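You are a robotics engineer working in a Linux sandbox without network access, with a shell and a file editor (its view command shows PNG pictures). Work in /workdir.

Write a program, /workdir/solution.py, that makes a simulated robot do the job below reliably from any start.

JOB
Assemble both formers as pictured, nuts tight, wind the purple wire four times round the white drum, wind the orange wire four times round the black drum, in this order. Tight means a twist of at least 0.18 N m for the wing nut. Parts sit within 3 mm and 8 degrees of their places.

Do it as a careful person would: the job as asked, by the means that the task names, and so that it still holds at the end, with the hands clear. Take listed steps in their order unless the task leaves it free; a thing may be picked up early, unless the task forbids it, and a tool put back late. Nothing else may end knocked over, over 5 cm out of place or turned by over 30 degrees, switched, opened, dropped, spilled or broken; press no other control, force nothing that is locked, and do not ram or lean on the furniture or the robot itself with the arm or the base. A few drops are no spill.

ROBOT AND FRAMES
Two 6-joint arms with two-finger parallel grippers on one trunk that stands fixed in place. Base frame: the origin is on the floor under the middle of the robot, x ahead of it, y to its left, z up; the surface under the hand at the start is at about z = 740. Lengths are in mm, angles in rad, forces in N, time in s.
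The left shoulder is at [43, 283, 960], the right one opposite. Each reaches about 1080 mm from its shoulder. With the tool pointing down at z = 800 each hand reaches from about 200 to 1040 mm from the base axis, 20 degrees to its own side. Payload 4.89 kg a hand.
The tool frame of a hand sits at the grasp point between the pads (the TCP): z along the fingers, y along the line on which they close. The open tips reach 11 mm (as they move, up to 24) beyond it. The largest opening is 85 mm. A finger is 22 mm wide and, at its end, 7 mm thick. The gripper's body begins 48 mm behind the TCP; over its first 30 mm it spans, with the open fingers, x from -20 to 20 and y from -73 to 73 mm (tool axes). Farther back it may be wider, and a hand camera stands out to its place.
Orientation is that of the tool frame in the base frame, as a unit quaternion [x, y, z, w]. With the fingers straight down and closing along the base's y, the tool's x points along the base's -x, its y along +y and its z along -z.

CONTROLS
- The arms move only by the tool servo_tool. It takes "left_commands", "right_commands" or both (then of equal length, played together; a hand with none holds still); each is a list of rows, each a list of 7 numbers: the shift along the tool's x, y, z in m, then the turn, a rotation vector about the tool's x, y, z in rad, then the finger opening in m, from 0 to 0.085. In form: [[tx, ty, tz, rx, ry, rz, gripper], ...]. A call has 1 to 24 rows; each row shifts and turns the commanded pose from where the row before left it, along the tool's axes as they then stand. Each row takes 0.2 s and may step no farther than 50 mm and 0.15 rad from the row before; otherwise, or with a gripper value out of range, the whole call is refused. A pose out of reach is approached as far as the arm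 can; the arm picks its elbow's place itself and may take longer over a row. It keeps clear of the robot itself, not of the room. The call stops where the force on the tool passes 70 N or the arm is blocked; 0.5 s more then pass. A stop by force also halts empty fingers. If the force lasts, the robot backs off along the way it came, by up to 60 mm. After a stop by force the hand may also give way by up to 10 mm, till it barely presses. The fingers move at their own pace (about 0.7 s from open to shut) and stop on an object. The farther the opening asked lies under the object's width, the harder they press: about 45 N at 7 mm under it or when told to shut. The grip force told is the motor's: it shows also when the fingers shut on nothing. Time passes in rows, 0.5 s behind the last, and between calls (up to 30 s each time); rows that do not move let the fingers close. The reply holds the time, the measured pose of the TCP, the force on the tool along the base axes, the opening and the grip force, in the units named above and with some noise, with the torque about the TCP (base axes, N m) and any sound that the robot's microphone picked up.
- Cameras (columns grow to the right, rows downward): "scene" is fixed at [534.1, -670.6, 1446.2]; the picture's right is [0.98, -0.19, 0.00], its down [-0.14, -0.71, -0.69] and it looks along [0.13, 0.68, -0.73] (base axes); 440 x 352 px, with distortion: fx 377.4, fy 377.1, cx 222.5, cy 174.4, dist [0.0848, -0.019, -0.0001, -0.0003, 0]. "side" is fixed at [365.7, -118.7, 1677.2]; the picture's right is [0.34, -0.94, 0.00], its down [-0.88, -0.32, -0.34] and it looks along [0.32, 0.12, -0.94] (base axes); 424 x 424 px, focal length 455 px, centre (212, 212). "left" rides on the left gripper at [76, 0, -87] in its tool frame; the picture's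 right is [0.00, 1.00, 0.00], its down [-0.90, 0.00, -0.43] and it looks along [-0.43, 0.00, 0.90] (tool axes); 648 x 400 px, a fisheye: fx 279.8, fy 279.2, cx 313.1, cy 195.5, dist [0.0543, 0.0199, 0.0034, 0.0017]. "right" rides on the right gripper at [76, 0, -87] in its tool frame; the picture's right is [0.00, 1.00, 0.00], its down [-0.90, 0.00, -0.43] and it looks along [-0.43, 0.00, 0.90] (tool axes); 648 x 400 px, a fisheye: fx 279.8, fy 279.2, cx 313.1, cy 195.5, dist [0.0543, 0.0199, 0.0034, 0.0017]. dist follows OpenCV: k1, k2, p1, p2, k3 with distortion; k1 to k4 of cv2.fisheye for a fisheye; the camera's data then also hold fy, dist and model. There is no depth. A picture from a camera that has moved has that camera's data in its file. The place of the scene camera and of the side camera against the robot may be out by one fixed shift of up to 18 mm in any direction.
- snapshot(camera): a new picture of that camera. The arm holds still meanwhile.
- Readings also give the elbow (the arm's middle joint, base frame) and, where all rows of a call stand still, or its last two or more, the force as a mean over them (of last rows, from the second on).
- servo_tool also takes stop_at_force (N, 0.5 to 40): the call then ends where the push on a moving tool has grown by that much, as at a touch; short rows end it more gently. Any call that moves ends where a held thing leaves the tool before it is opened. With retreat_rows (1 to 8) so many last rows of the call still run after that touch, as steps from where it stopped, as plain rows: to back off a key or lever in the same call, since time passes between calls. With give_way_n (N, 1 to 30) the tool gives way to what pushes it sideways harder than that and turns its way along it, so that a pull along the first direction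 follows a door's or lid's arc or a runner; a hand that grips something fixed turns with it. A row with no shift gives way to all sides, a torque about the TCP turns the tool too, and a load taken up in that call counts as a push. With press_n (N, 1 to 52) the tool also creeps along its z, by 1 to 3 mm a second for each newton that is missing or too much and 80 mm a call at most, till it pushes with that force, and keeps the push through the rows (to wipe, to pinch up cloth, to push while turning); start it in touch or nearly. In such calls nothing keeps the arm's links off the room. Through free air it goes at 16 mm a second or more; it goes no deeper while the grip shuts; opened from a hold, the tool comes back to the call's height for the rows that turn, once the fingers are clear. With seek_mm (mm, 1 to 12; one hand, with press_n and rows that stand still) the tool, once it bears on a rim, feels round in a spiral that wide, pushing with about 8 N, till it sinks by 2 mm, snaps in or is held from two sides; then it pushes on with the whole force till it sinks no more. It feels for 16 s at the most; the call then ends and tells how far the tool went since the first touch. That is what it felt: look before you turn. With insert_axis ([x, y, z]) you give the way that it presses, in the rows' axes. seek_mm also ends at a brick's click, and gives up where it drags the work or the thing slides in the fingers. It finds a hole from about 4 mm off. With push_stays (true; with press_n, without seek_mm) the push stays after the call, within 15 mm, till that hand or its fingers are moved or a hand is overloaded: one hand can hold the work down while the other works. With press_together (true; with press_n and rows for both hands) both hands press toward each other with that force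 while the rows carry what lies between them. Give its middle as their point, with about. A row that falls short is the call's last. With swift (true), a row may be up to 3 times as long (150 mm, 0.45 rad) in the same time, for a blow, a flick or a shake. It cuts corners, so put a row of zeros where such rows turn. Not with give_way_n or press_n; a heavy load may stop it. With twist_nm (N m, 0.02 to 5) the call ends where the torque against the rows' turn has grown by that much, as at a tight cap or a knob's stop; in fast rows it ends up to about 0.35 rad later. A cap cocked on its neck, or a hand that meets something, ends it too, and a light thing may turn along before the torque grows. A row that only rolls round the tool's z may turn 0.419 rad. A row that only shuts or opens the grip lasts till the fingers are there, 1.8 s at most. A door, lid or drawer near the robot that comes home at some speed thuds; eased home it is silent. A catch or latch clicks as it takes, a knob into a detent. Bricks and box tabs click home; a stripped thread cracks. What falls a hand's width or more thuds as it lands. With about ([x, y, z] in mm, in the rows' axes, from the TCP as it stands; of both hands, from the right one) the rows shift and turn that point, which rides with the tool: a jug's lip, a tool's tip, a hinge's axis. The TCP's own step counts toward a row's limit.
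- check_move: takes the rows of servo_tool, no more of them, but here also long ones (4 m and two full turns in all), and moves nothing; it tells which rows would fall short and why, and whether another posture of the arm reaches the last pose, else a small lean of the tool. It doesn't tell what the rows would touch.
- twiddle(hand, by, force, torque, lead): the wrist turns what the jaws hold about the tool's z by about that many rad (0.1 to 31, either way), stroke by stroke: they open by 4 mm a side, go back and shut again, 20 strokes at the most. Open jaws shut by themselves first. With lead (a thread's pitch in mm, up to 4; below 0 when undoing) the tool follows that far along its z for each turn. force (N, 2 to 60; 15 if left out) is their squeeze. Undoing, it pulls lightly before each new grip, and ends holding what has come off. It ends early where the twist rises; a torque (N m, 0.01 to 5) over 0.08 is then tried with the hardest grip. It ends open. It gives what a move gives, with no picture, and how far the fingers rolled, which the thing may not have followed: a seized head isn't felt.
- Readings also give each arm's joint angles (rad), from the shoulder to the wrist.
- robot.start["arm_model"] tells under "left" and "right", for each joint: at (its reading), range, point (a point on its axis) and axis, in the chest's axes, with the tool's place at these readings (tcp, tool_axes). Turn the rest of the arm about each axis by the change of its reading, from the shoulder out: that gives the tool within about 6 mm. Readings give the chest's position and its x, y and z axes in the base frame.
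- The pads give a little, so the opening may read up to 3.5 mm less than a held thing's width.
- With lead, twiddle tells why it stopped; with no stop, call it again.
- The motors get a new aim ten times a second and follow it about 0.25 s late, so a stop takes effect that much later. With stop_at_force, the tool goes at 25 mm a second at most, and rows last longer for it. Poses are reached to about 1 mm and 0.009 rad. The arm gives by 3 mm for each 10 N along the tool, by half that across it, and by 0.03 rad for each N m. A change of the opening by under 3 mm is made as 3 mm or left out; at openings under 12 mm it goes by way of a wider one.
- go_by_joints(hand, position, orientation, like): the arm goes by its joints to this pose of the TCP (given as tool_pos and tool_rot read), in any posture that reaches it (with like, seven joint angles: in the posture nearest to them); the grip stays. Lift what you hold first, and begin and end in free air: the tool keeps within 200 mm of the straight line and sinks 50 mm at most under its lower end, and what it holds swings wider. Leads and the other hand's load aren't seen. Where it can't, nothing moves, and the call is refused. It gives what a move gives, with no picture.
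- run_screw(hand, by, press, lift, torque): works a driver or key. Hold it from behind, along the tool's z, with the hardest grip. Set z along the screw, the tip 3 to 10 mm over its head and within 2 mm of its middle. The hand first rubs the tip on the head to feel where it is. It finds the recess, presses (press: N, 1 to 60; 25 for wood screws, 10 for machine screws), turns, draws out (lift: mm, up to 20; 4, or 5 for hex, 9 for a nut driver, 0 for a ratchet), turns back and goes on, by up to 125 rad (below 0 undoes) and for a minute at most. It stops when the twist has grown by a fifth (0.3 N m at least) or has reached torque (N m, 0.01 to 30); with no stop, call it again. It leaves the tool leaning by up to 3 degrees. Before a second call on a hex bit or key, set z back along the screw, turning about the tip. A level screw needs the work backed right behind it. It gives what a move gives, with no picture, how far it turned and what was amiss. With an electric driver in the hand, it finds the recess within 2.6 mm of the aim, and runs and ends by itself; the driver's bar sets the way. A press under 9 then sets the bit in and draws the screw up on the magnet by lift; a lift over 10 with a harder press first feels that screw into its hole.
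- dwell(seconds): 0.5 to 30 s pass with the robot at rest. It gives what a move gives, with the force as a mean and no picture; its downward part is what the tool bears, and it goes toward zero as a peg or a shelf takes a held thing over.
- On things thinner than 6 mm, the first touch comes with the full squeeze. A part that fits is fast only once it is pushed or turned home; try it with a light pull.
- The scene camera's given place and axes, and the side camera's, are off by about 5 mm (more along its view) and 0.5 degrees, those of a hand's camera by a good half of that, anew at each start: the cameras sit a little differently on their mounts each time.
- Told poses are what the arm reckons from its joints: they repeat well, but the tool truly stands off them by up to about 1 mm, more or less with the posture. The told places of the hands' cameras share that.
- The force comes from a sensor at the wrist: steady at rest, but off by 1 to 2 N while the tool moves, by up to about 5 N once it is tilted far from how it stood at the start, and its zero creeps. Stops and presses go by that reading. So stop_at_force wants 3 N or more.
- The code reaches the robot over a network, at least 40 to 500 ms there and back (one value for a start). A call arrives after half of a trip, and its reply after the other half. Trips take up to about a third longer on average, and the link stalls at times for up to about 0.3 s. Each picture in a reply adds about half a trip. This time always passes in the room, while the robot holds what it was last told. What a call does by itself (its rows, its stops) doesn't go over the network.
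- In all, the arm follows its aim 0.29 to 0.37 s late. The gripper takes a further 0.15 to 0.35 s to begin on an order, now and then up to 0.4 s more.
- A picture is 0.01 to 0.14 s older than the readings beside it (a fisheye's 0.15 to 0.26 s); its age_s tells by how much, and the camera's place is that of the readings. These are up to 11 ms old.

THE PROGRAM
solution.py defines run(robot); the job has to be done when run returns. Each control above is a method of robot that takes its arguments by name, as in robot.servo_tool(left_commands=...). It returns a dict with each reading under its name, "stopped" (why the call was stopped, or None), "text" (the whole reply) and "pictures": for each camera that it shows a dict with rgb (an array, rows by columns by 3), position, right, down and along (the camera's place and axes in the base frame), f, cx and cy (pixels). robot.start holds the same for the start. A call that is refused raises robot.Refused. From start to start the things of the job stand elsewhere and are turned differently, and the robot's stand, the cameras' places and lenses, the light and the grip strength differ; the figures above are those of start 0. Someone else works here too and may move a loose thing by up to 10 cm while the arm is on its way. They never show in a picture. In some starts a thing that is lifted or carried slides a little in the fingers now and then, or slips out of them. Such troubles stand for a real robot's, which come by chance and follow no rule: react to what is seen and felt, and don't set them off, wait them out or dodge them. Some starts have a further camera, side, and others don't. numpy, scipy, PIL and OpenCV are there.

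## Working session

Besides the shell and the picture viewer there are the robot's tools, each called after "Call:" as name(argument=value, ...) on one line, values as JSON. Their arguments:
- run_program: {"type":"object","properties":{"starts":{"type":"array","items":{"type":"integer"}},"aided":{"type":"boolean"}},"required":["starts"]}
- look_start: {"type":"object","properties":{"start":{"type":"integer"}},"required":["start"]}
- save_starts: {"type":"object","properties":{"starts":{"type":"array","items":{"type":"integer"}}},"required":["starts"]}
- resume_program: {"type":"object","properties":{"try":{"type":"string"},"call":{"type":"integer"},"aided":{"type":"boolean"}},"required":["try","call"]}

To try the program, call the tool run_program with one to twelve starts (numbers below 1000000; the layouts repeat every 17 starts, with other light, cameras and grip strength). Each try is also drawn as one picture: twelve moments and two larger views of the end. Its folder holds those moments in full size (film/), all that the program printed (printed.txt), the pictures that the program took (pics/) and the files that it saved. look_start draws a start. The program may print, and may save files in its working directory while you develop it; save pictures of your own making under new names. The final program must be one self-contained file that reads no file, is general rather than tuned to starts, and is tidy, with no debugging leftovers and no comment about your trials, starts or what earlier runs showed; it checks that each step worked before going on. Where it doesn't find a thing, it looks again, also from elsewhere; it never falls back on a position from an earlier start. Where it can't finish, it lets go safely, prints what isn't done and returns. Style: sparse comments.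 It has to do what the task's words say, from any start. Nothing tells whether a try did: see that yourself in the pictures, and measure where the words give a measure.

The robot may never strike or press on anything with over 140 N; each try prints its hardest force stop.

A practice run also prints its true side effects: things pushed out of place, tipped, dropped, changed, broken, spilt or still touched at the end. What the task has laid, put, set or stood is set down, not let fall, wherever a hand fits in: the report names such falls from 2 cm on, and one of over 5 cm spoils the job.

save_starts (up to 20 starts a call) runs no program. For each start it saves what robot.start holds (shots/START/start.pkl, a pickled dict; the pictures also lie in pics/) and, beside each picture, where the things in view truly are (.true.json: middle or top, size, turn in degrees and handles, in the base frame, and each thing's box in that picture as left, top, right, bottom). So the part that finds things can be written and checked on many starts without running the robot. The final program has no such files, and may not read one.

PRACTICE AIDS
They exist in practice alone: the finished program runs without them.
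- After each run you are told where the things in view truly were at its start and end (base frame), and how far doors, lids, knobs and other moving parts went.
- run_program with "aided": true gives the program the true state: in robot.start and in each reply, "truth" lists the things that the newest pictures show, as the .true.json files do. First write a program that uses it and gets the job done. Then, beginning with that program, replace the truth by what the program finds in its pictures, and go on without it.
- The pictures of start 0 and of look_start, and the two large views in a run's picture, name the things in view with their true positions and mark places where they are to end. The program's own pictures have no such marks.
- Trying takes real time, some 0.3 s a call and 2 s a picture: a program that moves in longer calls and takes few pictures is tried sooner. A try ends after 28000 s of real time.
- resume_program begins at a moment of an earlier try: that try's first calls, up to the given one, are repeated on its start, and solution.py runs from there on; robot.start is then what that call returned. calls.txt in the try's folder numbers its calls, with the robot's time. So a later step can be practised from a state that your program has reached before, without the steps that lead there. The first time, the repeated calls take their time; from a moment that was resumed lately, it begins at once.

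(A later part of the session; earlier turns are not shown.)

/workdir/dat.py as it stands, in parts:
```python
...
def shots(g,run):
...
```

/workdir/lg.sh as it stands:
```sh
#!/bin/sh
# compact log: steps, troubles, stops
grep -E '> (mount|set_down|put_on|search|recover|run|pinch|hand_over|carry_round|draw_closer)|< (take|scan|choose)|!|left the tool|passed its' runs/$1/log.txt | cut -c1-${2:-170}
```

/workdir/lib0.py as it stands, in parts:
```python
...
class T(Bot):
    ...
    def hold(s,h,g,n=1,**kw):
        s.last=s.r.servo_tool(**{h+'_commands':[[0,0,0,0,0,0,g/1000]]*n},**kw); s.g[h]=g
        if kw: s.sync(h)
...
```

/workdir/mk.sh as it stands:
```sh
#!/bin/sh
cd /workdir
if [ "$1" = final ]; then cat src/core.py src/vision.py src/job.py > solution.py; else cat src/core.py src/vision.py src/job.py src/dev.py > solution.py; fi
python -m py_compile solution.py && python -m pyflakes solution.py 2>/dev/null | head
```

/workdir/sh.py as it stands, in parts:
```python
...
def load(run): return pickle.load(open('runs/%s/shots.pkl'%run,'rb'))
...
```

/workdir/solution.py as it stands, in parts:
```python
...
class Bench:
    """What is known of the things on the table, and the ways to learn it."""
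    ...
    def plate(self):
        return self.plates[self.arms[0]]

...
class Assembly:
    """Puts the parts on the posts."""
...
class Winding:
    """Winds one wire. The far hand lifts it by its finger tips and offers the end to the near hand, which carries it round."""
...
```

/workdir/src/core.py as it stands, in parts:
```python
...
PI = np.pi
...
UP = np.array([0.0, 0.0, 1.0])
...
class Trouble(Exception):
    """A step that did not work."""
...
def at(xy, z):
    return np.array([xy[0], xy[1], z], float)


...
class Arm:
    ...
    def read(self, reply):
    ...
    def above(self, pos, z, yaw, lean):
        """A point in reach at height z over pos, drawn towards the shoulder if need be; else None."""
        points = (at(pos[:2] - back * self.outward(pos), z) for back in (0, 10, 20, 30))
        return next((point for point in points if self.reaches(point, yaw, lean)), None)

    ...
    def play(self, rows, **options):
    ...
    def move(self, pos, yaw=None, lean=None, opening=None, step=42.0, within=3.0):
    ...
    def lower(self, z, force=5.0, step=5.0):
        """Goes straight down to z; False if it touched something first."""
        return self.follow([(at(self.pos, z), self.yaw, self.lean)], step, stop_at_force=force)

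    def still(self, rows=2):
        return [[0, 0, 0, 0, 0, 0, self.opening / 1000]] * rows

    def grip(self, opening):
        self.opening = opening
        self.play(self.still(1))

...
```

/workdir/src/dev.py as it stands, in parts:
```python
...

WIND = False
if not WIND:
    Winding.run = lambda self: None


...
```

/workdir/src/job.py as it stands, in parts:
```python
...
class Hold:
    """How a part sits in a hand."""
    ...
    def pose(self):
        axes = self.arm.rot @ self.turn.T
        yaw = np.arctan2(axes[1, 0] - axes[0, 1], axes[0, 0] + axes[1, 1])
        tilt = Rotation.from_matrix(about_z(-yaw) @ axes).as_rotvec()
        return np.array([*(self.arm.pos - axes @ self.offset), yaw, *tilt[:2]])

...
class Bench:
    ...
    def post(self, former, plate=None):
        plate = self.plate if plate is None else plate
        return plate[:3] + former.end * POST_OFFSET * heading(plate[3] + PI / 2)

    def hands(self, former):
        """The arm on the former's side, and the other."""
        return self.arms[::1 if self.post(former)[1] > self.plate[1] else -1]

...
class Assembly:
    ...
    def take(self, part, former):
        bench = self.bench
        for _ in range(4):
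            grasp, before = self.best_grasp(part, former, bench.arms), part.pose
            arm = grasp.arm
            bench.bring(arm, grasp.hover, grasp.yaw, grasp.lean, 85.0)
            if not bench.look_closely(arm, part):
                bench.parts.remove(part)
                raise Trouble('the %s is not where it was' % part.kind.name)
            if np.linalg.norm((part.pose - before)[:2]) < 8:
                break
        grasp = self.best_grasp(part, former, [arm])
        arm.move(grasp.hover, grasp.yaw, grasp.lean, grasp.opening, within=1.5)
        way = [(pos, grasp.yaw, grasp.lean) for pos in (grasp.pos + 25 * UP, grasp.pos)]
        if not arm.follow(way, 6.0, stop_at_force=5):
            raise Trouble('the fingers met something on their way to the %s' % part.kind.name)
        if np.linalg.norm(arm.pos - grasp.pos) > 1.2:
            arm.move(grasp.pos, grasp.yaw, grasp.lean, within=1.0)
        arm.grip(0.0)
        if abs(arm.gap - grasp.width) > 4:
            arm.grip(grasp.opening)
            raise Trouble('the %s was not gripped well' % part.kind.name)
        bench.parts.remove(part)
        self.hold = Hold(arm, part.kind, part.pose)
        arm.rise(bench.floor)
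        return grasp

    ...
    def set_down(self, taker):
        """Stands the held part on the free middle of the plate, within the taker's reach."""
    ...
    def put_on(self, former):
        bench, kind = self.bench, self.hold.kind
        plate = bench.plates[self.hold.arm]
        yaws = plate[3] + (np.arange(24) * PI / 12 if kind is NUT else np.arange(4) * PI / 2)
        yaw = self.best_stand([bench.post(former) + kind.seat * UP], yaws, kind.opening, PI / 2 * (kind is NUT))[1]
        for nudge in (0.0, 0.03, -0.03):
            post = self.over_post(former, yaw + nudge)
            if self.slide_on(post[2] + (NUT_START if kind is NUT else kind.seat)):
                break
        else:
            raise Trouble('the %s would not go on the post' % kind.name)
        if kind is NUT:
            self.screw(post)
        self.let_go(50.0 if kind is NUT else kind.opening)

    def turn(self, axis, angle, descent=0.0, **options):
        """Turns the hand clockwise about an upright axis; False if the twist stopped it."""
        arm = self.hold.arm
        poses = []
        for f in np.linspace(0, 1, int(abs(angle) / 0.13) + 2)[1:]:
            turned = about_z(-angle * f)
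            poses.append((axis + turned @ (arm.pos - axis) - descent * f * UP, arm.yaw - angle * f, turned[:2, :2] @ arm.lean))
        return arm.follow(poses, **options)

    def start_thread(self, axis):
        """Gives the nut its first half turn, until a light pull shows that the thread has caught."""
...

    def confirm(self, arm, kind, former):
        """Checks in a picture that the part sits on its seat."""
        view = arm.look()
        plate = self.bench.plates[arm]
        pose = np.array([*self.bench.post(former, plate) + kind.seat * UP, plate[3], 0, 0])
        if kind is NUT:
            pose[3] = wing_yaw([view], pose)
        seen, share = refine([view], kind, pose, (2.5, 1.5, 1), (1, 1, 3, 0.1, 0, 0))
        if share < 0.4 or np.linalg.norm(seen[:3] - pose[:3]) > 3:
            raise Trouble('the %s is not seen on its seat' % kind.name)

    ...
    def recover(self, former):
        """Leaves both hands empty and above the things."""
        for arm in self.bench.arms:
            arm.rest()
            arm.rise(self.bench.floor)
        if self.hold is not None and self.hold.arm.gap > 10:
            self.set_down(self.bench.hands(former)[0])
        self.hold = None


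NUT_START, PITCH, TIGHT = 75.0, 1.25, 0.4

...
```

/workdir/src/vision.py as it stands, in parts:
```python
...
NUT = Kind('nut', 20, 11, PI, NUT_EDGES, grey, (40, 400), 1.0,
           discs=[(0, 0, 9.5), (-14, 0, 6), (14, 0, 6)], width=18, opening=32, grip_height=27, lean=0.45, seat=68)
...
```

```bash
cd /workdir && python - <<'E'
p='src/job.py'; s=open(p).read()
old=s[s.index("    def turn(self, axis, angle"):s.index("    def confirm(self")]
new='''    def start_thread(self, arm):
        """Half a turn under a light push. Gives the stud's axis, and whether a light pull shows the thread has caught."""
        before, down = arm.pos, -UP @ arm.rot
        rows = [[*(down * (PITCH / 2 + 1.2) / 24000), *(down * PI / 24), arm.opening / 1000]] * 24
        arm.play(rows, about=[(self.hold.pose()[:3] - arm.pos) @ arm.rot[:, 0], 0, 0])
        axis, height = (before + arm.pos) / 2, arm.pos[2]
        caught = not arm.lower(height + 5, force=6.0, step=2.5)
        if not caught:
            arm.lower(height - 3, force=4.0, step=2.5)
        return axis, caught

    def regrip(self, arm, axis, foot, yaw):
        arm.opening = 50.0
        arm.play(arm.still(1) + arm.roll(arm.yaw - yaw, 0.4))
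        arm.move(at(axis, foot + 28.5), yaw, (0, 0), within=1.2)
        zero = arm.twist
        arm.grip(NUT.width - SQUEEZE)
        if abs(arm.gap - NUT.width) > 3.5:
            arm.grip(50.0)
            raise Trouble('the nut was not found on the stud')
        self.hold = Hold(arm, NUT, np.array([*at(axis, foot), yaw, 0, 0]))
        return zero

    def stroke(self, arm, zero, pace):
        """Half a turn of the nut, in small steps once it bears; True if it is tight."""
        end, torque = arm.yaw - PI, 0.0
        while arm.yaw > end + 0.05 or (torque > 0.12 and arm.yaw > end - 1.0):
            if torque > 0.12 or not arm.play(arm.roll(arm.yaw - end, pace), twist_nm=0.14):
                arm.play(arm.roll(0.09, pace) + arm.still(3))
            torque = arm.twist - zero
            if torque > TIGHT:
                return True
        return False

    def screw(self, arm, post):
        start = arm.yaw
        for _ in range(4):
            axis, caught = self.start_thread(arm)
            if caught:
                break
            self.regrip(arm, axis, post[2] + NUT_START, start)
        else:
            raise Trouble('the nut did not catch on the thread')
        for half_turns in range(1, 18):
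            free = max(NUT_START - NUT.seat - half_turns * PITCH / 2, 0.0)
            zero = self.regrip(arm, axis, post[2] + NUT.seat + free, start)
            if self.stroke(arm, zero, 0.4 if free > 1.5 else 0.14):
                return
        raise Trouble('the nut did not get tight')

'''
s=s.replace(old,new)
s=s.replace("            self.screw(post)","            self.screw(self.hold.arm, post)")
s=s.replace("""        arm.grip(0.0)
        if abs(arm.gap - grasp.width) > 4:""","""        arm.grip(grasp.width - SQUEEZE)
        if abs(arm.gap - grasp.width) > 3.5:""")
s=s.replace("NUT_START, PITCH, TIGHT = 75.0, 1.25, 0.4","NUT_START, PITCH, TIGHT, SQUEEZE = 75.0, 1.25, 0.4, 6.0")
s=s.replace("share < 0.4 or np.linalg.norm(seen[:3] - pose[:3]) > 3:","share < 0.4 or np.abs((seen - pose)[:3]).max() > 4.5:")
s=s.replace("""        if self.hold is not None and self.hold.arm.gap > 10:
            self.set_down(self.bench.hands(former)[0])
        self.hold = None""","""        try:
            if self.hold is not None and self.hold.arm.gap > self.hold.arm.opening + 2.5:
                self.set_down(self.bench.hands(former)[0])
        except Trouble as trouble:
            print('Trying again:', trouble)
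        self.hold = None""")
open(p,'w').write(s)
p='src/core.py'; s=open(p).read()
s=s.replace("    def grip(self, opening):",'''    def roll(self, angle, pace):
        """Rows that turn the tool about its z, clockwise as seen from above."""
        n = int(abs(angle) / pace) + 1
        return [[0, 0, 0, 0, 0, angle / n, self.opening / 1000]] * n

    def grip(self, opening):''')
open(p,'w').write(s)
E
./mk.sh
```

```text
(no output)
```

Call:
run_program(starts=[0,19,21,23], aided=true)

```text
start 0: the program ran to its end; ended at 617 s after 292 calls; force stops 0; side effects: none; picture: runs/026_start0/film.png
truly, at the start (base frame, mm): white drum middle [861.0, -91.0, 762.0], turned 79.0 degrees; keeper star middle [843.0, 103.0, 744.0], turned -88.0 degrees; black drum middle [856.0, 19.0, 762.0], turned -75.0 degrees; keeper star middle [838.0, -199.0, 744.0], turned 164.0 degrees; wing nut middle [629.0, -172.0, 750.0], turned 90.0 degrees; wing nut middle [558.0, -55.0, 750.0], turned 122.0 degrees; purple wire middle [659.0, 235.0, 741.0]; orange wire middle [662.0, -383.0, 741.0]
truly, at the end (base frame, mm): white drum middle [703.0, 35.0, 776.0], turned 90.0 degrees; keeper star middle [703.0, 35.0, 803.0], turned -90.0 degrees; black drum middle [703.0, -185.0, 776.0], turned -90.0 degrees; keeper star middle [703.0, -185.0, 803.0], turned -180.0 degrees; wing nut middle [703.0, -185.0, 818.0], turned 70.0 degrees; wing nut middle [703.0, 35.0, 818.0], turned -143.0 degrees; purple wire middle [659.0, 235.0, 741.0]; orange wire middle [662.0, -383.0, 741.0]
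ended at 617 s

start 19: the program ran to its end; ended at 765 s after 409 calls; force stops 0; side effects: none; picture: runs/026_start19/film.png
truly, at the start (base frame, mm): white drum middle [690.0, 75.0, 762.0], turned 57.0 degrees; keeper star middle [903.0, 125.0, 744.0], turned 157.0 degrees; black drum middle [952.0, 337.0, 762.0], turned 32.0 degrees; keeper star middle [959.0, -231.0, 744.0], turned 80.0 degrees; wing nut middle [722.0, -61.0, 750.0], turned 60.0 degrees; wing nut middle [651.0, -62.0, 750.0], turned 25.0 degrees; purple wire middle [759.0, 335.0, 741.0]; orange wire middle [762.0, -283.0, 741.0]
truly, at the end (base frame, mm): white drum middle [803.0, 135.0, 776.0], turned 90.0 degrees; keeper star middle [803.0, 135.0, 803.0], turned 180.0 degrees; black drum middle [803.0, -85.0, 776.0], turned 0.0 degrees; keeper star middle [803.0, -86.0, 803.0], turned 90.0 degrees; wing nut middle [803.0, 135.0, 818.0], turned -137.0 degrees; wing nut middle [803.0, -85.0, 818.0], turned 78.0 degrees; purple wire middle [759.0, 335.0, 741.0]; orange wire middle [762.0, -284.0, 741.0]
Trying again: what the right hand held slipped out
Trying again: what the right hand held slipped out
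ended at 765 s

start 21: the program ran to its end; ended at 689 s after 331 calls; force stops 0; side effects: none; picture: runs/026_start21/film.png
truly, at the start (base frame, mm): white drum middle [891.0, -148.0, 762.0], turned -178.0 degrees; keeper star middle [932.0, 183.0, 744.0], turned -177.0 degrees; black drum middle [904.0, -5.0, 762.0], turned -91.0 degrees; keeper star middle [932.0, -249.0, 744.0], turned 174.0 degrees; wing nut middle [727.0, 31.0, 750.0], turned 117.0 degrees; wing nut middle [665.0, -50.0, 750.0], turned -25.0 degrees; purple wire middle [759.0, 235.0, 741.0]; orange wire middle [762.0, -383.0, 741.0]
truly, at the end (base frame, mm): white drum middle [803.0, 35.0, 776.0], turned 180.0 degrees; keeper star middle [803.0, 35.0, 803.0], turned -180.0 degrees; black drum middle [803.0, -185.0, 776.0], turned 180.0 degrees; keeper star middle [803.0, -185.0, 803.0], turned 180.0 degrees; wing nut middle [803.0, 35.0, 818.0], turned -143.0 degrees; wing nut middle [803.0, -185.0, 818.0], turned 75.0 degrees; purple wire middle [759.0, 235.0, 741.0]; orange wire middle [762.0, -383.0, 741.0]
Trying again: the fingers met something on their way to the black drum
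ended at 689 s

start 23: the program ran to its end; ended at 737 s after 338 calls; force stops 0; side effects: none; picture: runs/026_start23/film.png
truly, at the start (base frame, mm): white drum middle [960.0, -16.0, 762.0], turned 121.0 degrees; keeper star middle [952.0, 141.0, 744.0], turned 23.0 degrees; black drum middle [884.0, 44.0, 762.0], turned -174.0 degrees; keeper star middle [924.0, -126.0, 744.0], turned -56.0 degrees; wing nut middle [731.0, -7.0, 750.0], turned -67.0 degrees; wing nut middle [705.0, -127.0, 750.0], turned 18.0 degrees; purple wire middle [759.0, 285.0, 741.0]; orange wire middle [762.0, -333.0, 741.0]
truly, at the end (base frame, mm): white drum middle [803.0, 85.0, 776.0], turned -180.0 degrees; keeper star middle [803.0, 85.0, 803.0], turned 0.0 degrees; black drum middle [803.0, -135.0, 776.0], turned 180.0 degrees; keeper star middle [803.0, -135.0, 803.0], turned -90.0 degrees; wing nut middle [803.0, 85.0, 818.0], turned 44.0 degrees; wing nut middle [803.0, -135.0, 818.0], turned 72.0 degrees; purple wire middle [759.0, 285.0, 741.0]; orange wire middle [762.0, -333.0, 741.0]
ended at 737 s
```

```bash
cd /workdir && grep -B3 -A1 'left the tool' runs/026_start19/log.txt | cut -c1-150; ./lg.sh 026_start19 130| grep -A2 '!' | grep -v '!\|recover'; echo; grep -B7 -A9 '! take' runs/026_start21/log.txt | cut -c1-190; echo; sed -n '/> screw/,/> let_go/p' runs/026_start0/log.txt | grep '#\|<' | cut -c1-125 | sed -n '1,9p;52,70p'
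```

```text
 154.6          #88 r servo1  -> [804.1  25.3 890.3] gap 60.4 F [ 0.5 -0.4 -0.5] tz 0.00  
 159.2          #89 r servo18 {'stop_at_force': 5} -> [804.4  25.3 792.7] gap 60.4 F [ 0.8 -0.9  0.4] tz 0.01  
 160.7          #90 r servo1  -> [804.4  25.3 792.6] gap 41.6 F [ 0.8 -1.   0.3] tz 0.01  
 162.2          #91 r servo4  -> [804.8  25.4 889.9] gap 35.6 F [ 0.4 -1.1 -0.5] tz -0.01 stopped in row 4 (right hand): the held thing left the tool;
 162.2   ! take: Trouble('what the right hand held slipped out')
--
 545.4          #295 r servo1  -> [650.7 -62.6 890.3] gap 32.0 F [ 0.  -1.7 -0.4] tz -0.01  
 551.0          #296 r servo22 {'stop_at_force': 5} -> [651.5 -62.6 766.7] gap 32.0 F [ 1.  -1.4  0.5] tz 0.03  
 553.1          #297 r servo1  -> [651.4 -62.6 766.7] gap 18.0 F [ 1.  -1.3  0.5] tz 0.03  
 554.7          #298 r servo5  -> [651.6 -61.9 884.1] gap 12.0 F [ 0.8 -0.4 -0.6] tz 0.00 stopped in row 5 (right hand): the held thing left the tool;
 554.7   ! take: Trouble('what the right hand held slipped out')
 164.3     > search()
--
 557.9     > search()

 162.9       > scan([view], [802.53 -74.67 747.65   0.     0.     0.  ], [135, 135], 0.65)
 162.9       < scan = [black drum[802.49 -75.27 747.65   0.  ], nut[727.1   30.99 739.65   2.03]]
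 162.9     < look_closely = True
 162.9     > best_grasp(black drum[802.49 -75.27 747.65   0.  ], small, [right])
 162.9     < best_grasp = G(right [802.49 -75.27 791.65] yaw 0.00 lean [0. 0.] open 60 direct True)
 165.7          #91 r servo1  -> [803.  -75.2 889.2] gap 60.1 F [-0.8  0.5 -0.5] tz 0.00  
 169.9          #92 r servo18 {'stop_at_force': 5} -> [803.3 -75.3 812. ] gap 60.1 F [-0.9  0.7  0.9] tz 0.01 stopped in row 16 (right hand): the force on the tool changed by as mu 
 169.9   ! take: Trouble('the fingers met something on their way to the black drum')
 169.9   > recover(small)
 171.0          #93 r dwell  -> [803.2 -75.2 812. ] gap 60.1 F [-0.3  0.5  1.1] tz 0.00  
 172.2          #94 r dwell  -> [803.2 -75.2 812. ] gap 60.1 F [-0.4  0.8  0.9] tz 0.00  
 173.8          #95 r servo4  -> [802.9 -75.2 889.6] gap 60.1 F [-0.3  0.9 -0.7] tz -0.01  
 173.8   > choose(black drum, small)
 173.8   < choose = black drum[802.49 -75.27 747.65   0.  ]
 173.8   > take(black drum[802.49 -75.27 747.65   0.  ], small)
 173.8     > best_grasp(black drum[802.49 -75.27 747.65   0.  ], small, [left, right])
 173.8     < best_grasp = G(right [802.49 -75.27 791.65] yaw 0.00 lean [0. 0.] open 60 direct True)

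 258.1          #138 l servo24 {'about': [np.float64(-1.468770637946383), 0, 0]} -> [703.2  35.7 840.7] gap 18.0 F [-3.5 -2.7
 259.5          #139 l servo2 {'stop_at_force': 6.0} -> [703.1  35.7 840.7] gap 18.0 F [-0.2 -1.2  0.1] tz -0.03 stopped in r
 259.5       < start_thread = [[703.1   34.8  841.15], True]
 262.6          #140 l servo9  -> [703.7  36.6 840.5] gap 49.9 F [0.  0.9 0.3] tz 0.03  
 263.6          #141 l servo1  -> [703.5  34.7 842.6] gap 49.9 F [ 0.   0.8 -0.5] tz 0.01  
 266.0          #142 l servo1  -> [703.1  35.  843.4] gap 18.0 F [-0.5  1.6  0.9] tz 0.01  
 266.0       < regrip = 0.01
 268.5          #143 l servo8 {'twist_nm': 0.14} -> [703.1  34.6 842.9] gap 18.0 F [-0.3  0.4 -0.2] tz 0.05  
 268.5       < stroke = False
 338.3          #172 l servo9  -> [703.5  34.8 838.6] gap 49.9 F [-0.2  0.6  0.4] tz 0.02  
 339.3          #173 l servo1  -> [702.9  35.  837.7] gap 49.9 F [0.1 0.3 0.9] tz 0.01  
 341.7          #174 l servo1  -> [702.9  35.  837.6] gap 18.0 F [0.4 0.3 1. ] tz 0.02  
 341.7       < regrip = 0.01
 347.3          #175 l servo23 {'twist_nm': 0.14} -> [703.1  34.6 837.1] gap 18.0 F [0.1 0.8 0.3] tz 0.07  
 347.3       < stroke = False
 350.4          #176 l servo9  -> [703.1  34.6 837.6] gap 49.9 F [-0.3  0.8  0.4] tz 0.01  
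 351.4          #177 l servo1  -> [703.   34.5 837.6] gap 49.9 F [-0.4  0.9  0.3] tz 0.02  
 353.8          #178 l servo1  -> [703.1  34.5 837.6] gap 18.0 F [-0.3  1.   0.4] tz 0.01  
 353.8       < regrip = 0.02
 359.3          #179 l servo23 {'twist_nm': 0.14} -> [703.2  34.7 837. ] gap 18.0 F [0.  1.2 0.2] tz 0.05  
 359.3       < stroke = False
 362.6          #180 l servo9  -> [703.   34.8 837.4] gap 49.9 F [0.  0.1 0.7] tz 0.00  
 363.7          #181 l servo1  -> [702.7  35.2 836.2] gap 49.9 F [0.1 0.5 0.6] tz 0.02  
 366.2          #182 l servo1  -> [702.9  35.1 836.2] gap 18.0 F [0.  0.8 0.3] tz 0.04  
 366.2       < regrip = 0.02
 372.7          #183 l servo23 {'twist_nm': 0.14} -> [702.9  34.6 835.7] gap 18.0 F [ 0.   0.6 -2.2] tz 0.04  
 372.7       < stroke = False
 375.7          #184 l servo9  -> [702.6  34.8 837.8] gap 49.9 F [-0.4  1.   0.5] tz 0.02  
```

```bash
cd /workdir && grep -A22 '! take' runs/026_start21/log.txt | grep scan.= | cut -c1-190; sed -n '/> screw/,/> let_go/p' runs/026_start0/log.txt | grep '#\|<' | cut -c1-165 | sed -n '71,86p'; for s in 0 19 21 23; do grep -B1 '< stroke = True' runs/026_start$s/log.txt | grep '#' | cut -c1-150; grep -c '> stroke' runs/026_start$s/log.txt; grep -A3 '> confirm' runs/026_start$s/log.txt | grep fit | sed 's/from.*by//' | tr -s ' ' | tr '\n' ';'; echo; done; grep -i 'heard\|sound\|crack\|thud' runs/026_*/log.txt | cut -c1-200 | head
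```

```text
 177.4       < scan = [black drum[801.12 -38.19 747.65  -0.  ], nut[727.21  31.12 739.65   2.03]]
 377.8          #185 l servo1  -> [703.2  34.7 835.2] gap 49.9 F [0.9 0.2 0.9] tz 0.03  
 378.8          #186 l servo1  -> [703.4  34.8 837.2] gap 49.9 F [0.1 0.8 0.7] tz 0.02  
 381.2          #187 l servo1  -> [703.2  34.8 835.9] gap 18.0 F [-0.4  0.8 -0.3] tz 0.01  
 381.2       < regrip = 0.02
 383.6          #188 l servo23 {'twist_nm': 0.14} -> [703.2  34.7 835.9] gap 16.8 F [-0.7  1.2  0.6] tz -0.14 stopped in row 7 (left hand): the torque grew by the am
 385.2          #189 l servo4  -> [703.2  34.8 835.9] gap 16.8 F [0.1 1.  0.3] tz 0.17  
 386.9          #190 l servo4  -> [703.3  34.7 835.8] gap 16.8 F [-0.4  1.3  1.7] tz 0.24  
 388.6          #191 l servo4  -> [703.2  34.7 835.8] gap 17.3 F [-0.8  0.8  1.3] tz 0.21  
 390.2          #192 l servo4  -> [703.1  34.7 835.8] gap 17.3 F [0.3 0.5 0.3] tz 0.25  
 391.9          #193 l servo4  -> [703.1  34.7 835.8] gap 17.3 F [ 0.2 -0.7  0.7] tz 0.26  
 393.6          #194 l servo4  -> [703.1  34.7 835.8] gap 17.5 F [-0.3 -0.2  0.1] tz 0.39  
 395.3          #195 l servo4  -> [703.   34.6 835.8] gap 17.5 F [0.1 1.  0.6] tz 0.64  
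 395.3       < stroke = True
 473.1          #231 r servo24 {'about': [np.float64(-2.070273493549367), 0, 0]} -> [ 702.9 -184.7  841.8] gap 18.0 F [ 6.7 -7.6  4.4] tz 0.03  
 474.4          #232 r servo2 {'stop_at_force': 6.0} -> [ 702.9 -184.8  841.8] gap 18.0 F [1.5 0.4 0.5] tz -0.01 stopped in row 2 (right hand): the force on the tool
 474.4       < start_thread = [[ 702.5  -185.15  842.2 ], True]
 395.3          #195 l servo4  -> [703.   34.6 835.8] gap 17.5 F [0.1 1.  0.6] tz 0.64  
 609.8          #287 r servo4  -> [ 702.6 -185.2  836.2] gap 17.5 F [-0.5 -0.9  0.8] tz 0.43  
24
 fit white drum [-0.03 -0.1 1.29 -0. 0. 0. ] share 0.85; fit black drum [-0.29 0.34 -0.98 -0. 0. 0. ] share 0.71; fit star [0.14 0.02 0.4 0. 0. 0. ] share 0.91; fit star [-0.3 0.45 0.72 0. 0. 0. ] share 0.85; fit nut [-0.07 0.03 0.18 -0.04 0. 0. ] share 0.57; fit nut [-0.15 -0. -0.35 0.01 0. 0. ] share 0.81;
 532.0          #286 l servo4  -> [803.2 135.2 836. ] gap 17.6 F [ 0.4 -0.1  0.1] tz 0.44  
 757.7          #404 r servo4  -> [803.5 -84.5 835.9] gap 17.6 F [ 0.4 -1.9  0.4] tz 0.43  
24
 fit white drum [-0.31 -0.32 1.38 -0. 0. 0. ] share 0.89; fit black drum [ 0.45 0.37 -0.82 0. 0. 0. ] share 0.77; fit star [-0.96 -0.14 -0.03 -0. 0. 0. ] share 0.88; fit star [-0.39 -0.32 0.81 0. 0. 0. ] share 0.88; fit nut [ 0.02 0.21 -0.13 -0.01 0. 0. ] share 0.58; fit nut [-0.15 -0.08 -0.02 -0.03 0. 0. ] share 0.86;
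 507.0          #248 l servo4  -> [803.2  35.4 835.1] gap 18.0 F [-2.1 -1.4  1.6] tz 0.41  
 680.1          #325 r servo4  -> [ 803.4 -184.4  836.4] gap 18.0 F [-0.3  1.2 -0.8] tz 0.49  
23
 fit white drum [-0.96 -0.02 0.97 -0.01 0. 0. ] share 0.88; fit black drum [ 0.1 0.2 -0.94 0. 0. 0. ] share 0.73; fit star [-0.05 -0.1 0.44 0. 0. 0. ] share 0.84; fit star [-0.07 0.11 -0.02 -0. 0. 0. ] share 0.84; fit nut [ 0.43 -0.02 -0.15 -0.05 0. 0. ] share 0.53; fit nut [0.29 0.09 0.04 0.01 0. 0. ] share 0.79;
 551.5          #259 l servo4  -> [803.7  85.4 835.9] gap 17.8 F [-1.4 -3.8  1. ] tz 0.45  
 728.6          #333 r servo4  -> [ 803.  -135.4  837.1] gap 17.5 F [-1.  -0.8  1.8] tz 0.45  
24
 fit white drum [-0.3 -0.12 1.46 -0. 0. 0. ] share 0.89; fit black drum [ 0.51 0.11 -0.37 -0. 0. 0. ] share 0.67; fit star [ 0.13 0.25 -0.03 0.01 0. 0. ] share 0.86; fit star [-0.3 0.06 0.11 0. 0. 0. ] share 0.82; fit nut [-0.03 0.36 0.34 -0.04 0. 0. ] share 0.51; fit nut [-0.26 -0.1 0.71 0.04 0. 0. ] share 0.73;
```

View /workdir/runs/026_start19/film.png

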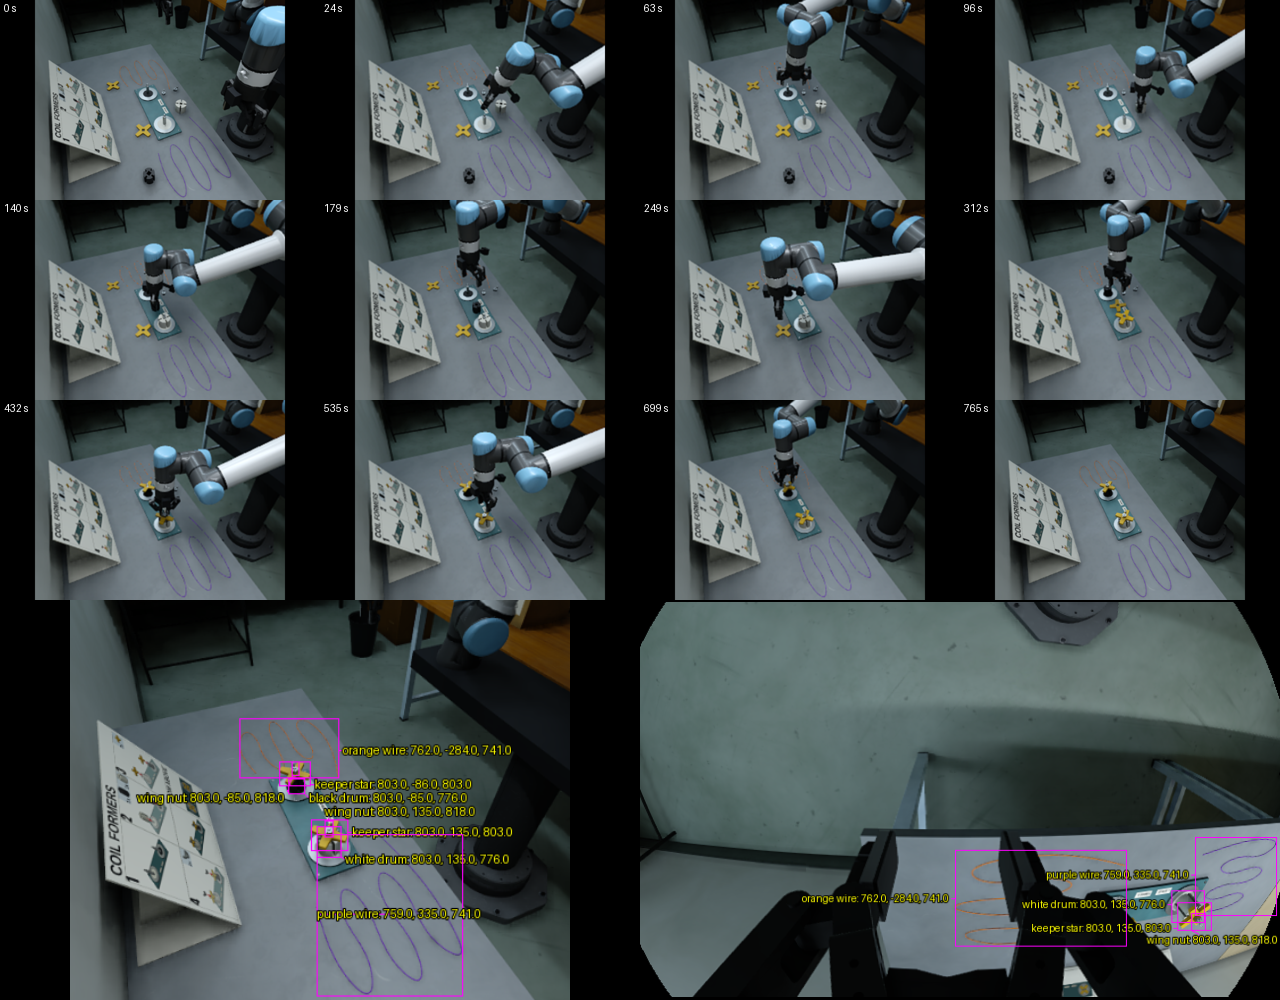

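```bash
cd /workdir && python - <<'E'
p='src/dev.py'; s=open(p).read()
s=s.replace("""WIND = False
if not WIND:
    Winding.run = lambda self: None
""","""def _resume(known, done):
    def survey(self):
        for arm in self.arms:
            self.plates[arm], arm.camera_error, arm.table_colour = map(np.array, known[arm.name])
            arm.opening = arm.gap if arm.gap > 1 else 0.0
        self.table = np.mean([plate[2] for plate in self.plates.values()])
        self.leaflet = self.plate[0] + 225
    mount, count, wind = Assembly.mount, [0], Winding.run

    def skip(self, kind, former):
        count[0] += 1
        if count[0] > done:
            return mount(self, kind, former)
        former.mounted.append(kind)

    def skip_wind(self):
        count[0] += 1
        if count[0] > done:
            wind(self)
    Bench.survey, Assembly.mount, Winding.run = survey, skip, skip_wind
""")
open(p,'w').write(s)
E
cat > mk.py <<'E'
"""mk.py [final | nowind | RUN DONE]"""
import sys,pickle,numpy as np,subprocess
a=sys.argv[1:]
s=''.join(open('src/%s.py'%n).read() for n in ('core','vision','job'))
if a[:1]!=['final']:
    s+=open('src/dev.py').read()
    if a[:1]==['nowind']: s+='\nWinding.run = lambda self: None\n'
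    elif a:
        S=pickle.load(open('runs/%s/shots.pkl'%a[0],'rb')); known={}
        for arm in ('left','right'):
            d=[d for d in S if d['arm']==arm][-1]; p,q=d['post']
            known[arm]=[[*map(float,(p+q)/2),float(np.arctan2(*(p-q)[1::-1])-np.pi/2),0,0],d['error'].tolist(),d['table_colour'].tolist()]
        s+='\n_resume(%r, %s)\n'%(known,a[1])
        if a[2:]: s+=open(a[2]).read()
open('solution.py','w').write(s); compile(s,'s','exec')
E
rm mk.sh; python mk.py 026_start0 6; tail -4 runs/026_start0/calls.txt; tail -5 runs/026_start0/log.txt | cut -c1-150
```

```text
289 612.9 s servo_tool
290 614.1 s dwell
291 614.2 s snapshot
292 617.2 s servo_tool
 612.9   > confirm(right, nut, small)
 614.1          #290 r dwell  -> [ 702.8 -185.1  889.6] gap 49.7 F [-0.2  0.5 -0.3] tz -0.03  
 614.1        picture 35
              fit nut from [ 702.18 -185.27  807.72    1.22    0.      0.  ] by [-0.15 -0.   -0.35  0.01  0.    0.  ] share 0.81
 617.2          #292 r servo10  -> [ 429.9 -430.5 1018.5] gap 49.7 F [0.1 0.  0.1] tz 0.00  
```

Call:
resume_program(try="026_start0", call=292, aided=true)

```text
start 0: the program ran to its end; ended at 657 s after 21 calls; force stops 0; side effects: purple wire is still touched; picture: runs/027_start0/film.png
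truly, at the start (base frame, mm): white drum middle [861.0, -91.0, 762.0], turned 79.0 degrees; keeper star middle [843.0, 103.0, 744.0], turned -88.0 degrees; black drum middle [856.0, 19.0, 762.0], turned -75.0 degrees; keeper star middle [838.0, -199.0, 744.0], turned 164.0 degrees; wing nut middle [629.0, -172.0, 750.0], turned 90.0 degrees; wing nut middle [558.0, -55.0, 750.0], turned 122.0 degrees; purple wire middle [659.0, 235.0, 741.0]; orange wire middle [662.0, -383.0, 741.0]
truly, at the end (base frame, mm): white drum middle [703.0, 35.0, 776.0], turned 90.0 degrees; keeper star middle [703.0, 35.0, 803.0], turned -90.0 degrees; black drum middle [703.0, -185.0, 776.0], turned -90.0 degrees; keeper star middle [703.0, -185.0, 803.0], turned -180.0 degrees; wing nut middle [703.0, -185.0, 818.0], turned 70.0 degrees; wing nut middle [703.0, 35.0, 818.0], turned -143.0 degrees; purple wire middle [598.0, -21.0, 781.0]; orange wire middle [662.0, -383.0, 741.0]
Stopped: the left hand could not reach its aim
Not done: winding the purple wire; winding the orange wire
ended at 657 s
```

```bash
cd /workdir; cat runs/027_start0/log.txt | cut -c1-190
```

```text
   0.0 > run()
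   0.0   > find_end()
 620.5          #1 l servo10  -> [ 643.   114.8 1024.2] gap 85.2 F [-0.3  1.5  0.4] tz 0.02  
 621.6          #2 l dwell  -> [ 643.1  115.  1024.4] gap 85.2 F [-0.4  1.3  0.3] tz 0.02  
 621.6        picture 0
 621.6     > line_near(view, [572.78  35.08 739.93], [260, 400])
 621.6     < line_near = arr(717, 3)[573.42  35.72 740.83]
 621.6   < find_end = arr(717, 3)[573.42  35.72 740.83]
 621.6   > hand_over(arr(717, 3)[573.42  35.72 740.83])
 621.6     > pinch(right, arr(717, 3)[573.42  35.72 740.83])
 625.2          #4 l servo10  -> [ 429.3  429.8 1020.3] gap 85.2 F [-0.1  0.9  0.6] tz 0.02  
 629.1          #5 r servo14  -> [562.4  84.8 887.5] gap 85.2 F [ 0.2  0.1 -0.5] tz -0.01  
 630.1          #6 r servo1  -> [563.   85.5 850.6] gap 85.2 F [ 0.   0.1 -0.1] tz 0.00  
 631.3          #7 r dwell  -> [562.9  85.4 850.4] gap 85.2 F [0.1 0.4 0.3] tz 0.00  
 631.3        picture 1
 631.3       > line_near(view, [573.42  35.72 740.83], [170, 170])
 631.3       < line_near = arr(89, 3)[572.13  35.4  740.83]
 633.6          #9 r servo2  -> [562.1  84.8 781.7] gap 13.9 F [ 0.4  0.7 -0.3] tz -0.02  
 635.1          #10 r servo3 {'stop_at_force': 5.0} -> [562.3  84.8 769.8] gap 13.9 F [ 0.7  0.6 -0.1] tz 0.01  
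 637.4          #11 r servo11 {'stop_at_force': 3.0} -> [562.5  85.3 764. ] gap 13.9 F [-0.2  0.2  0.6] tz -0.01 stopped in row 8 (right hand): the force on the tool changed by as muc 
 638.5          #12 r servo1  -> [562.5  85.3 764. ] gap 13.9 F [-0.3 -0.1  2.6] tz 0.00  
 640.4          #13 r servo1  -> [562.2  85.3 763.8] gap 0.0 F [-0.5  0.1  2.5] tz -0.02  
 642.9          #14 l servo8  -> [449.8 252.4 949.6] gap 30.5 F [ 1.2  0.6 -0.1] tz -0.10  
 647.3          #15 r servo18  -> [550.1  -1.3 845.6] gap 0.0 F [ 0.1  0.4 -0.3] tz -0.02  
 648.5          #16 r dwell  -> [550.1  -1.2 845.8] gap 0.0 F [ 0.1  0.7 -0.5] tz -0.01  
 648.5        picture 2
 649.9          #18 l servo6  -> [449.9 247.6 947.7] gap 30.5 F [ 0.6  0.9 -0.3] tz -0.09  
 649.9   ! hand_over: Trouble('the left hand could not reach its aim')
 649.9 ! run: Trouble('the left hand could not reach its aim')
 652.4          #19 l servo8  -> [ 430.5  429.6 1020. ] gap 30.5 F [0.5 1.4 1. ] tz 0.02  
 653.7          #20 r servo2  -> [550.   -0.8 889.9] gap 0.0 F [-0.1  0.4 -0.5] tz -0.02  
 657.0          #21 r servo12  -> [ 429.4 -429.4 1017.8] gap 0.0 F [0.4 0.2 0.2] tz -0.02  
```

```bash
cd /workdir && grep -n -i -B2 -A22 'pitch\|62' runs/021_start0/solution.py | sed -n '1,110p' | cut -c1-200
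```

```text
(no output)
```

```bash
cd /workdir && grep -l 'pitch\|lean' runs/01*/solution.py runs/02[01]*/solution.py | tr '\n' ' '; echo; ls *.py; sed -n '/^def run/,$p' runs/019_start0/solution.py | cut -c1-220 | head -70
```

```text
crop.py
dat.py
geo.py
lib0.py
mk.py
mos.py
sh.py
solution.py
t1.py
t10.py
t11.py
t12.py
t2.py
t3.py
t4.py
t5.py
t6.py
t7.py
t8.py
t9.py
def run(robot):
    b = T(robot); h='left'; o='right'; b.g[h]=0
    L=np.array([703.3,34.6]); ZF=754
    r=100; z=780+24
    for k in range(23,35):
        a=np.pi+np.pi/4*(k-1+np.arange(1,5)/4)
        path(b,h,[[L[0]+r*np.cos(t),L[1]+r*np.sin(t),z] for t in a]); b.rep('c %.2f'%(k/8))
        if k%2==0: b.snap(o)
        if b.last['stopped'] or np.linalg.norm(b.last['left_force'][:2])>35: break
    b.snap(h,o)
    b.hold(h,30); b.snap(o); b.go(h,[*b.p[h][:2],900],down(0)); b.go(h,[760,35,900],g=85); b.snap(h,'right')
```

View /workdir/runs/027_start0/film.png

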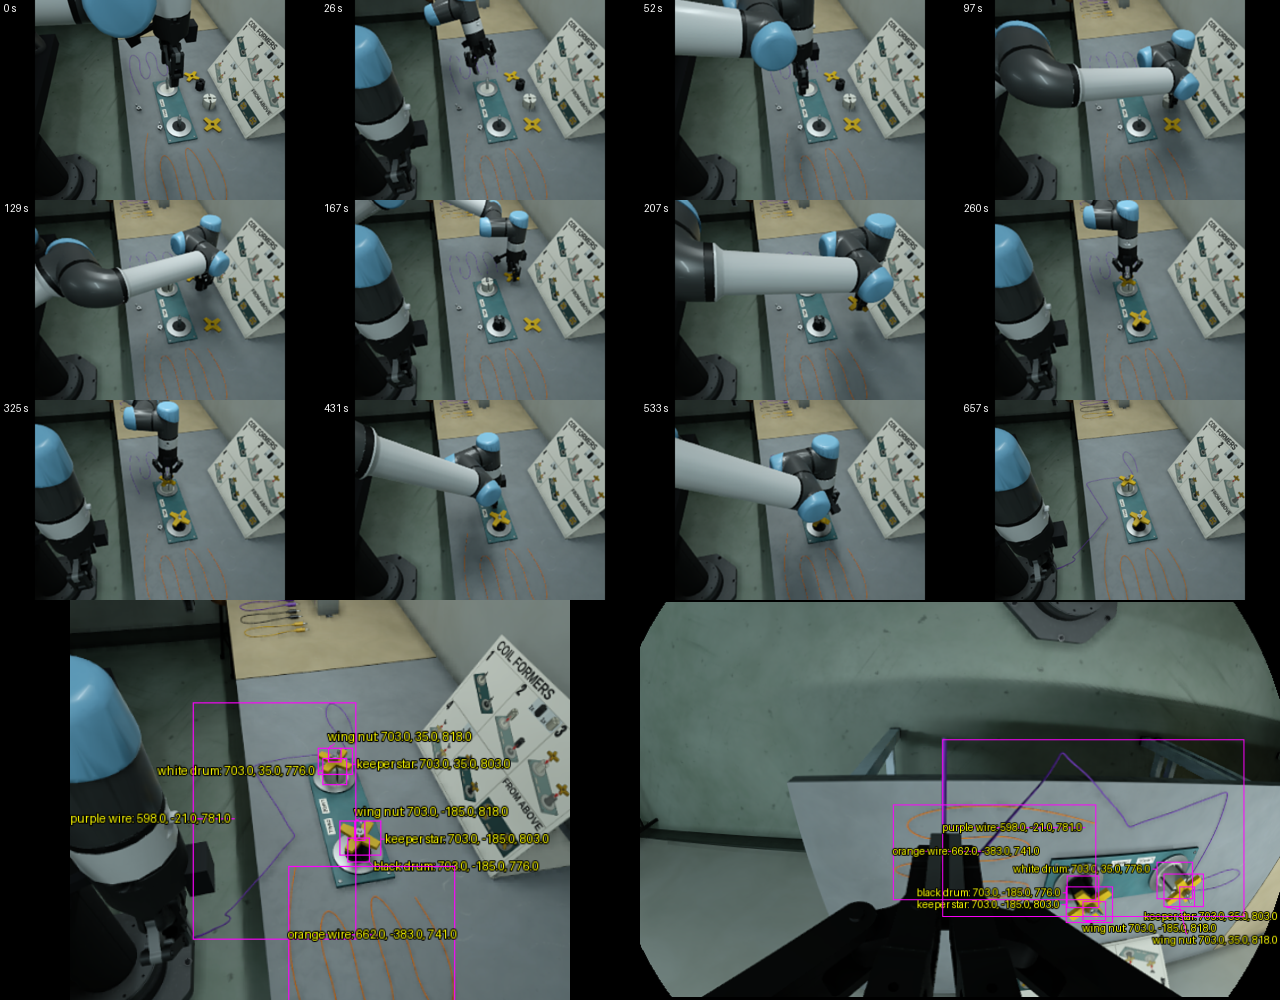

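```bash
cd /workdir && for r in 014 015 016 017 018; do echo == $r; sed -n '/^def run/,$p' runs/${r}_start0/solution.py | cut -c1-230 | head -26; done; grep -A3 'def down' lib0.py
```

```text
== 014
def run(robot):
    b = T(robot); h='left'; o='right'; b.g[h]=0
    L=np.array([703.3,34.6]); ZF=754
    b.hold(h,50); b.go(h,b.p[h]+[0,0,40])
    G=np.array([565.3,86.4]); u=np.array([-0.149,0.989,0]); psi=np.arctan2(u[1],u[0])
    W=np.r_[G,810.]; Ro=tilted(psi,d(60))
    b.go(o,W-130*u+[0,0,60],Ro,g=30)
    b.go(h,[*G,875],down(psi-np.pi),g=20)
    b.go(h,[*G,768],g=14); b.go(h,[*G,762],step=1,stop_at_force=3); b.rep('touch'); b.go(h,b.p[h]-[0,0,1.5]); b.hold(h,0); b.rep('grip')
    b.go(h,W+[0,0,23]); b.go(o,W-90*u); b.snap(o); b.go(o,W-43*u); b.snap(o); b.hold(o,0); b.rep('clamp',o); b.snap(o)
    b.hold(h,20); b.snap(h); b.go(h,W); b.snap(h,o); b.hold(h,0); b.rep('deep'); b.hold(o,30); b.go(o,W-120*u); b.snap(h,o)
    b.go(o,[560,-250,950])
    b.go(o,*look_at([560,-290,900],[700,35,790],[-1,-.3,0]))
    r=100; z=785+12
    b.go(h,[603,0,z+5],down(-np.pi/2)); b.rep('lift')
    a=np.pi+np.pi*np.arange(3,13)/12
    path(b,h,[[L[0]+r*np.cos(t),L[1]+r*np.sin(t),z-10] for t in a],[down(t-1.5*np.pi) for t in a]); b.rep('half')
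    b.go(h,[L[0]+40,L[1]+120,z-10],step=25)
    S0=780; per=190
    b.go(h,[L[0]+28,L[1]+400,z+50],step=30); b.rep('pull')
    sl=d(15)
    b.go(h,[L[0]+28,L[1]+S0*np.cos(sl),ZF+S0*np.sin(sl)],step=30); b.rep('pull'); b.snap(h,o)
    def pose(c,s,a,beta,psi=None):
        t=2*np.pi*(c-0.5); e=np.array([np.cos(t),np.sin(t)]); f=np.array([-e[1],e[0]])
        tip=np.r_[L+28*e+a*np.arcsinh(s/a)*f, ZF+np.hypot(s,a)-a]
        if psi is None: psi=np.arctan2(tip[1]-300,tip[0]-60)
== 015
def run(robot):
    b = T(robot); h='left'; o='right'; b.g[h]=0
    L=np.array([703.3,34.6]); ZF=754
    b.hold(h,50); b.go(h,b.p[h]+[0,0,40])
    G=np.array([565.3,86.4]); u=np.array([-0.149,0.989,0]); psi=np.arctan2(u[1],u[0])
    W=np.array([545,0,825.]); pw=d(5); v=np.array([np.cos(pw),np.sin(pw),0]); Rh=tilted(pw,d(72))
    b.go(h,[500,200,950],tilted(pw,d(40)),g=30); b.go(h,W-170*v+[0,60,30],Rh,g=30)
    b.go(o,[*G,875],down(psi),g=20)
    b.go(o,[*G,768],g=14); b.go(o,[*G,762],step=1,stop_at_force=3); b.rep('touch',o); b.go(o,b.p[o]-[0,0,1.5]); b.hold(o,0); b.rep('grip',o)
    b.go(o,[570,40,790],down(d(60)),step=20); b.go(o,W+[0,0,23],down(pw),step=20); b.rep('shown',o)
    b.go(h,W-90*v); b.snap(h); b.go(h,W-42*v); b.snap(h); b.hold(h,0); b.rep('clamp'); b.hold(o,25); b.go(o,b.p[o]+[0,0,80]); b.snap(h)
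    b.go(o,[600,-300,950]); b.go(o,*look_at([640,-330,930],[700,35,790],[0,1,0])); 
    r=100; z=780+24
    b.go(h,[580,0,850],down(d(-20))); b.go(h,[603,0,z]); b.rep('lift'); b.snap(h,o)
    for k in range(1,12):
        a=np.pi+np.pi/2*(k-1+np.arange(1,9)/8); a=a[a>np.pi+0.35]
        path(b,h,[[L[0]+r*np.cos(t),L[1]+r*np.sin(t),z] for t in a]); b.rep('c %.2f'%(k/4)); b.snap(o)
        if b.last['stopped'] or np.linalg.norm(b.last['left_force'][:2])>14: break
    b.snap(h)
== 016
def run(robot):
    b = T(robot); h='left'; o='right'
    b.go(h,[450,250,950],tilted(d(-35),d(50)),g=30)
    first=True
    for W in ([545,0,825.],[530,-60,825.],[560,-100,825.]):
      for ps in (-10,-25,-40):
        for be in (55,72):
            pw=d(ps); v=np.array([np.cos(pw),np.sin(pw),0]); R=tilted(pw,d(be)); out=[]
            for k in (100,42):
                p=np.array(W)-k*v
                row=list(b.R[h].T@(p-b.p[h])/1000)+list(Rot.from_matrix(b.R[h].T@R).as_rotvec())+[0.03]
                r=robot.check_move(left_commands=[row])
                if first: print(r); first=False
                out.append(r['text'][:130])
            print(W,ps,be,out)
== 017
def run(robot):
    b = T(robot); h='left'; o='right'; b.g[o]=0
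    L=np.array([703.3,34.6]); ZF=754
    W=np.array([545,0,825.]); pw=d(-25); v=np.array([np.cos(pw),np.sin(pw),0]); Rh=tilted(pw,d(62))
    b.go(h,W-150*v+[0,20,30],Rh,g=30)
    b.go(o,W+[0,0,23],down(pw),step=20); b.rep('shown',o)
    b.go(h,W-90*v+[0,0,4]); b.snap(h); b.go(h,W-42*v+[0,0,4]); b.snap(h); b.hold(h,0); b.rep('clamp'); b.hold(o,25); b.go(o,b.p[o]+[0,0,80]); b.snap(h)
    b.go(o,[560,-300,980]); b.go(o,*look_at([560,-290,900],[700,35,790],[-1,-.3,0])); 
    r=100; z=780+24
    b.go(h,[580,0,850],down(d(-20))); b.go(h,[603,0,z]); b.rep('lift'); b.snap(h,o)
    for k in range(1,12):
        a=np.pi+np.pi/2*(k-1+np.arange(1,9)/8); a=a[a>np.pi+0.35]
        path(b,h,[[L[0]+r*np.cos(t),L[1]+r*np.sin(t),z] for t in a]); b.rep('c %.2f'%(k/4)); b.snap(o)
        if b.last['stopped'] or np.linalg.norm(b.last['left_force'][:2])>14: break
    b.snap(h)
== 018
def run(robot):
    b = T(robot); h='left'; o='right'; b.g[h]=0
    L=np.array([703.3,34.6]); ZF=754
    b.hold(h,50); b.go(h,b.p[h]+[0,0,40])
    G=np.array([565.3,86.4]); u=np.array([-0.149,0.989,0]); psi=np.arctan2(u[1],u[0])
    W=np.array([550,0,825.]); pw=d(-30); v=np.array([np.cos(pw),np.sin(pw),0]); Rh=tilted(pw,d(62))
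    b.go(h,[450,250,950],tilted(pw,d(50)),g=30)
    b.go(o,[*G,875],down(psi),g=20)
    b.go(o,[*G,768],g=14); b.go(o,[*G,762],step=1,stop_at_force=3); b.rep('touch',o); b.go(o,b.p[o]-[0,0,1.5]); b.hold(o,0); b.rep('grip',o)
    b.go(o,[575,40,790],down(d(60)),step=20); b.go(o,W+[0,0,23],down(pw),step=20); b.rep('shown',o)
    b.go(h,W-100*v+[0,0,10],Rh); b.snap(h); b.go(h,W-42*v+[0,0,4]); b.snap(h); b.hold(h,0); b.rep('clamp'); b.hold(o,25); b.go(o,b.p[o]+[0,0,80]); b.snap(h)
    b.go(o,[560,-300,980]); b.go(o,*look_at([560,-290,900],[700,35,790],[-1,-.3,0])); 
    r=100; z=780+24
    b.go(h,[580,0,850],down(d(-20))); b.go(h,[603,0,z]); b.rep('lift'); b.snap(h,o)
    for k in range(1,12):
        a=np.pi+np.pi/2*(k-1+np.arange(1,9)/8); a=a[a>np.pi+0.35]
        path(b,h,[[L[0]+r*np.cos(t),L[1]+r*np.sin(t),z] for t in a]); b.rep('c %.2f'%(k/4)); b.snap(o)
        if b.last['stopped'] or np.linalg.norm(b.last['left_force'][:2])>14: break
    b.snap(h)
def down(yaw=0.0):
    return Rot.from_euler('z', yaw).as_matrix() @ np.diag([-1.0, 1.0, -1.0])

class Bot:
```

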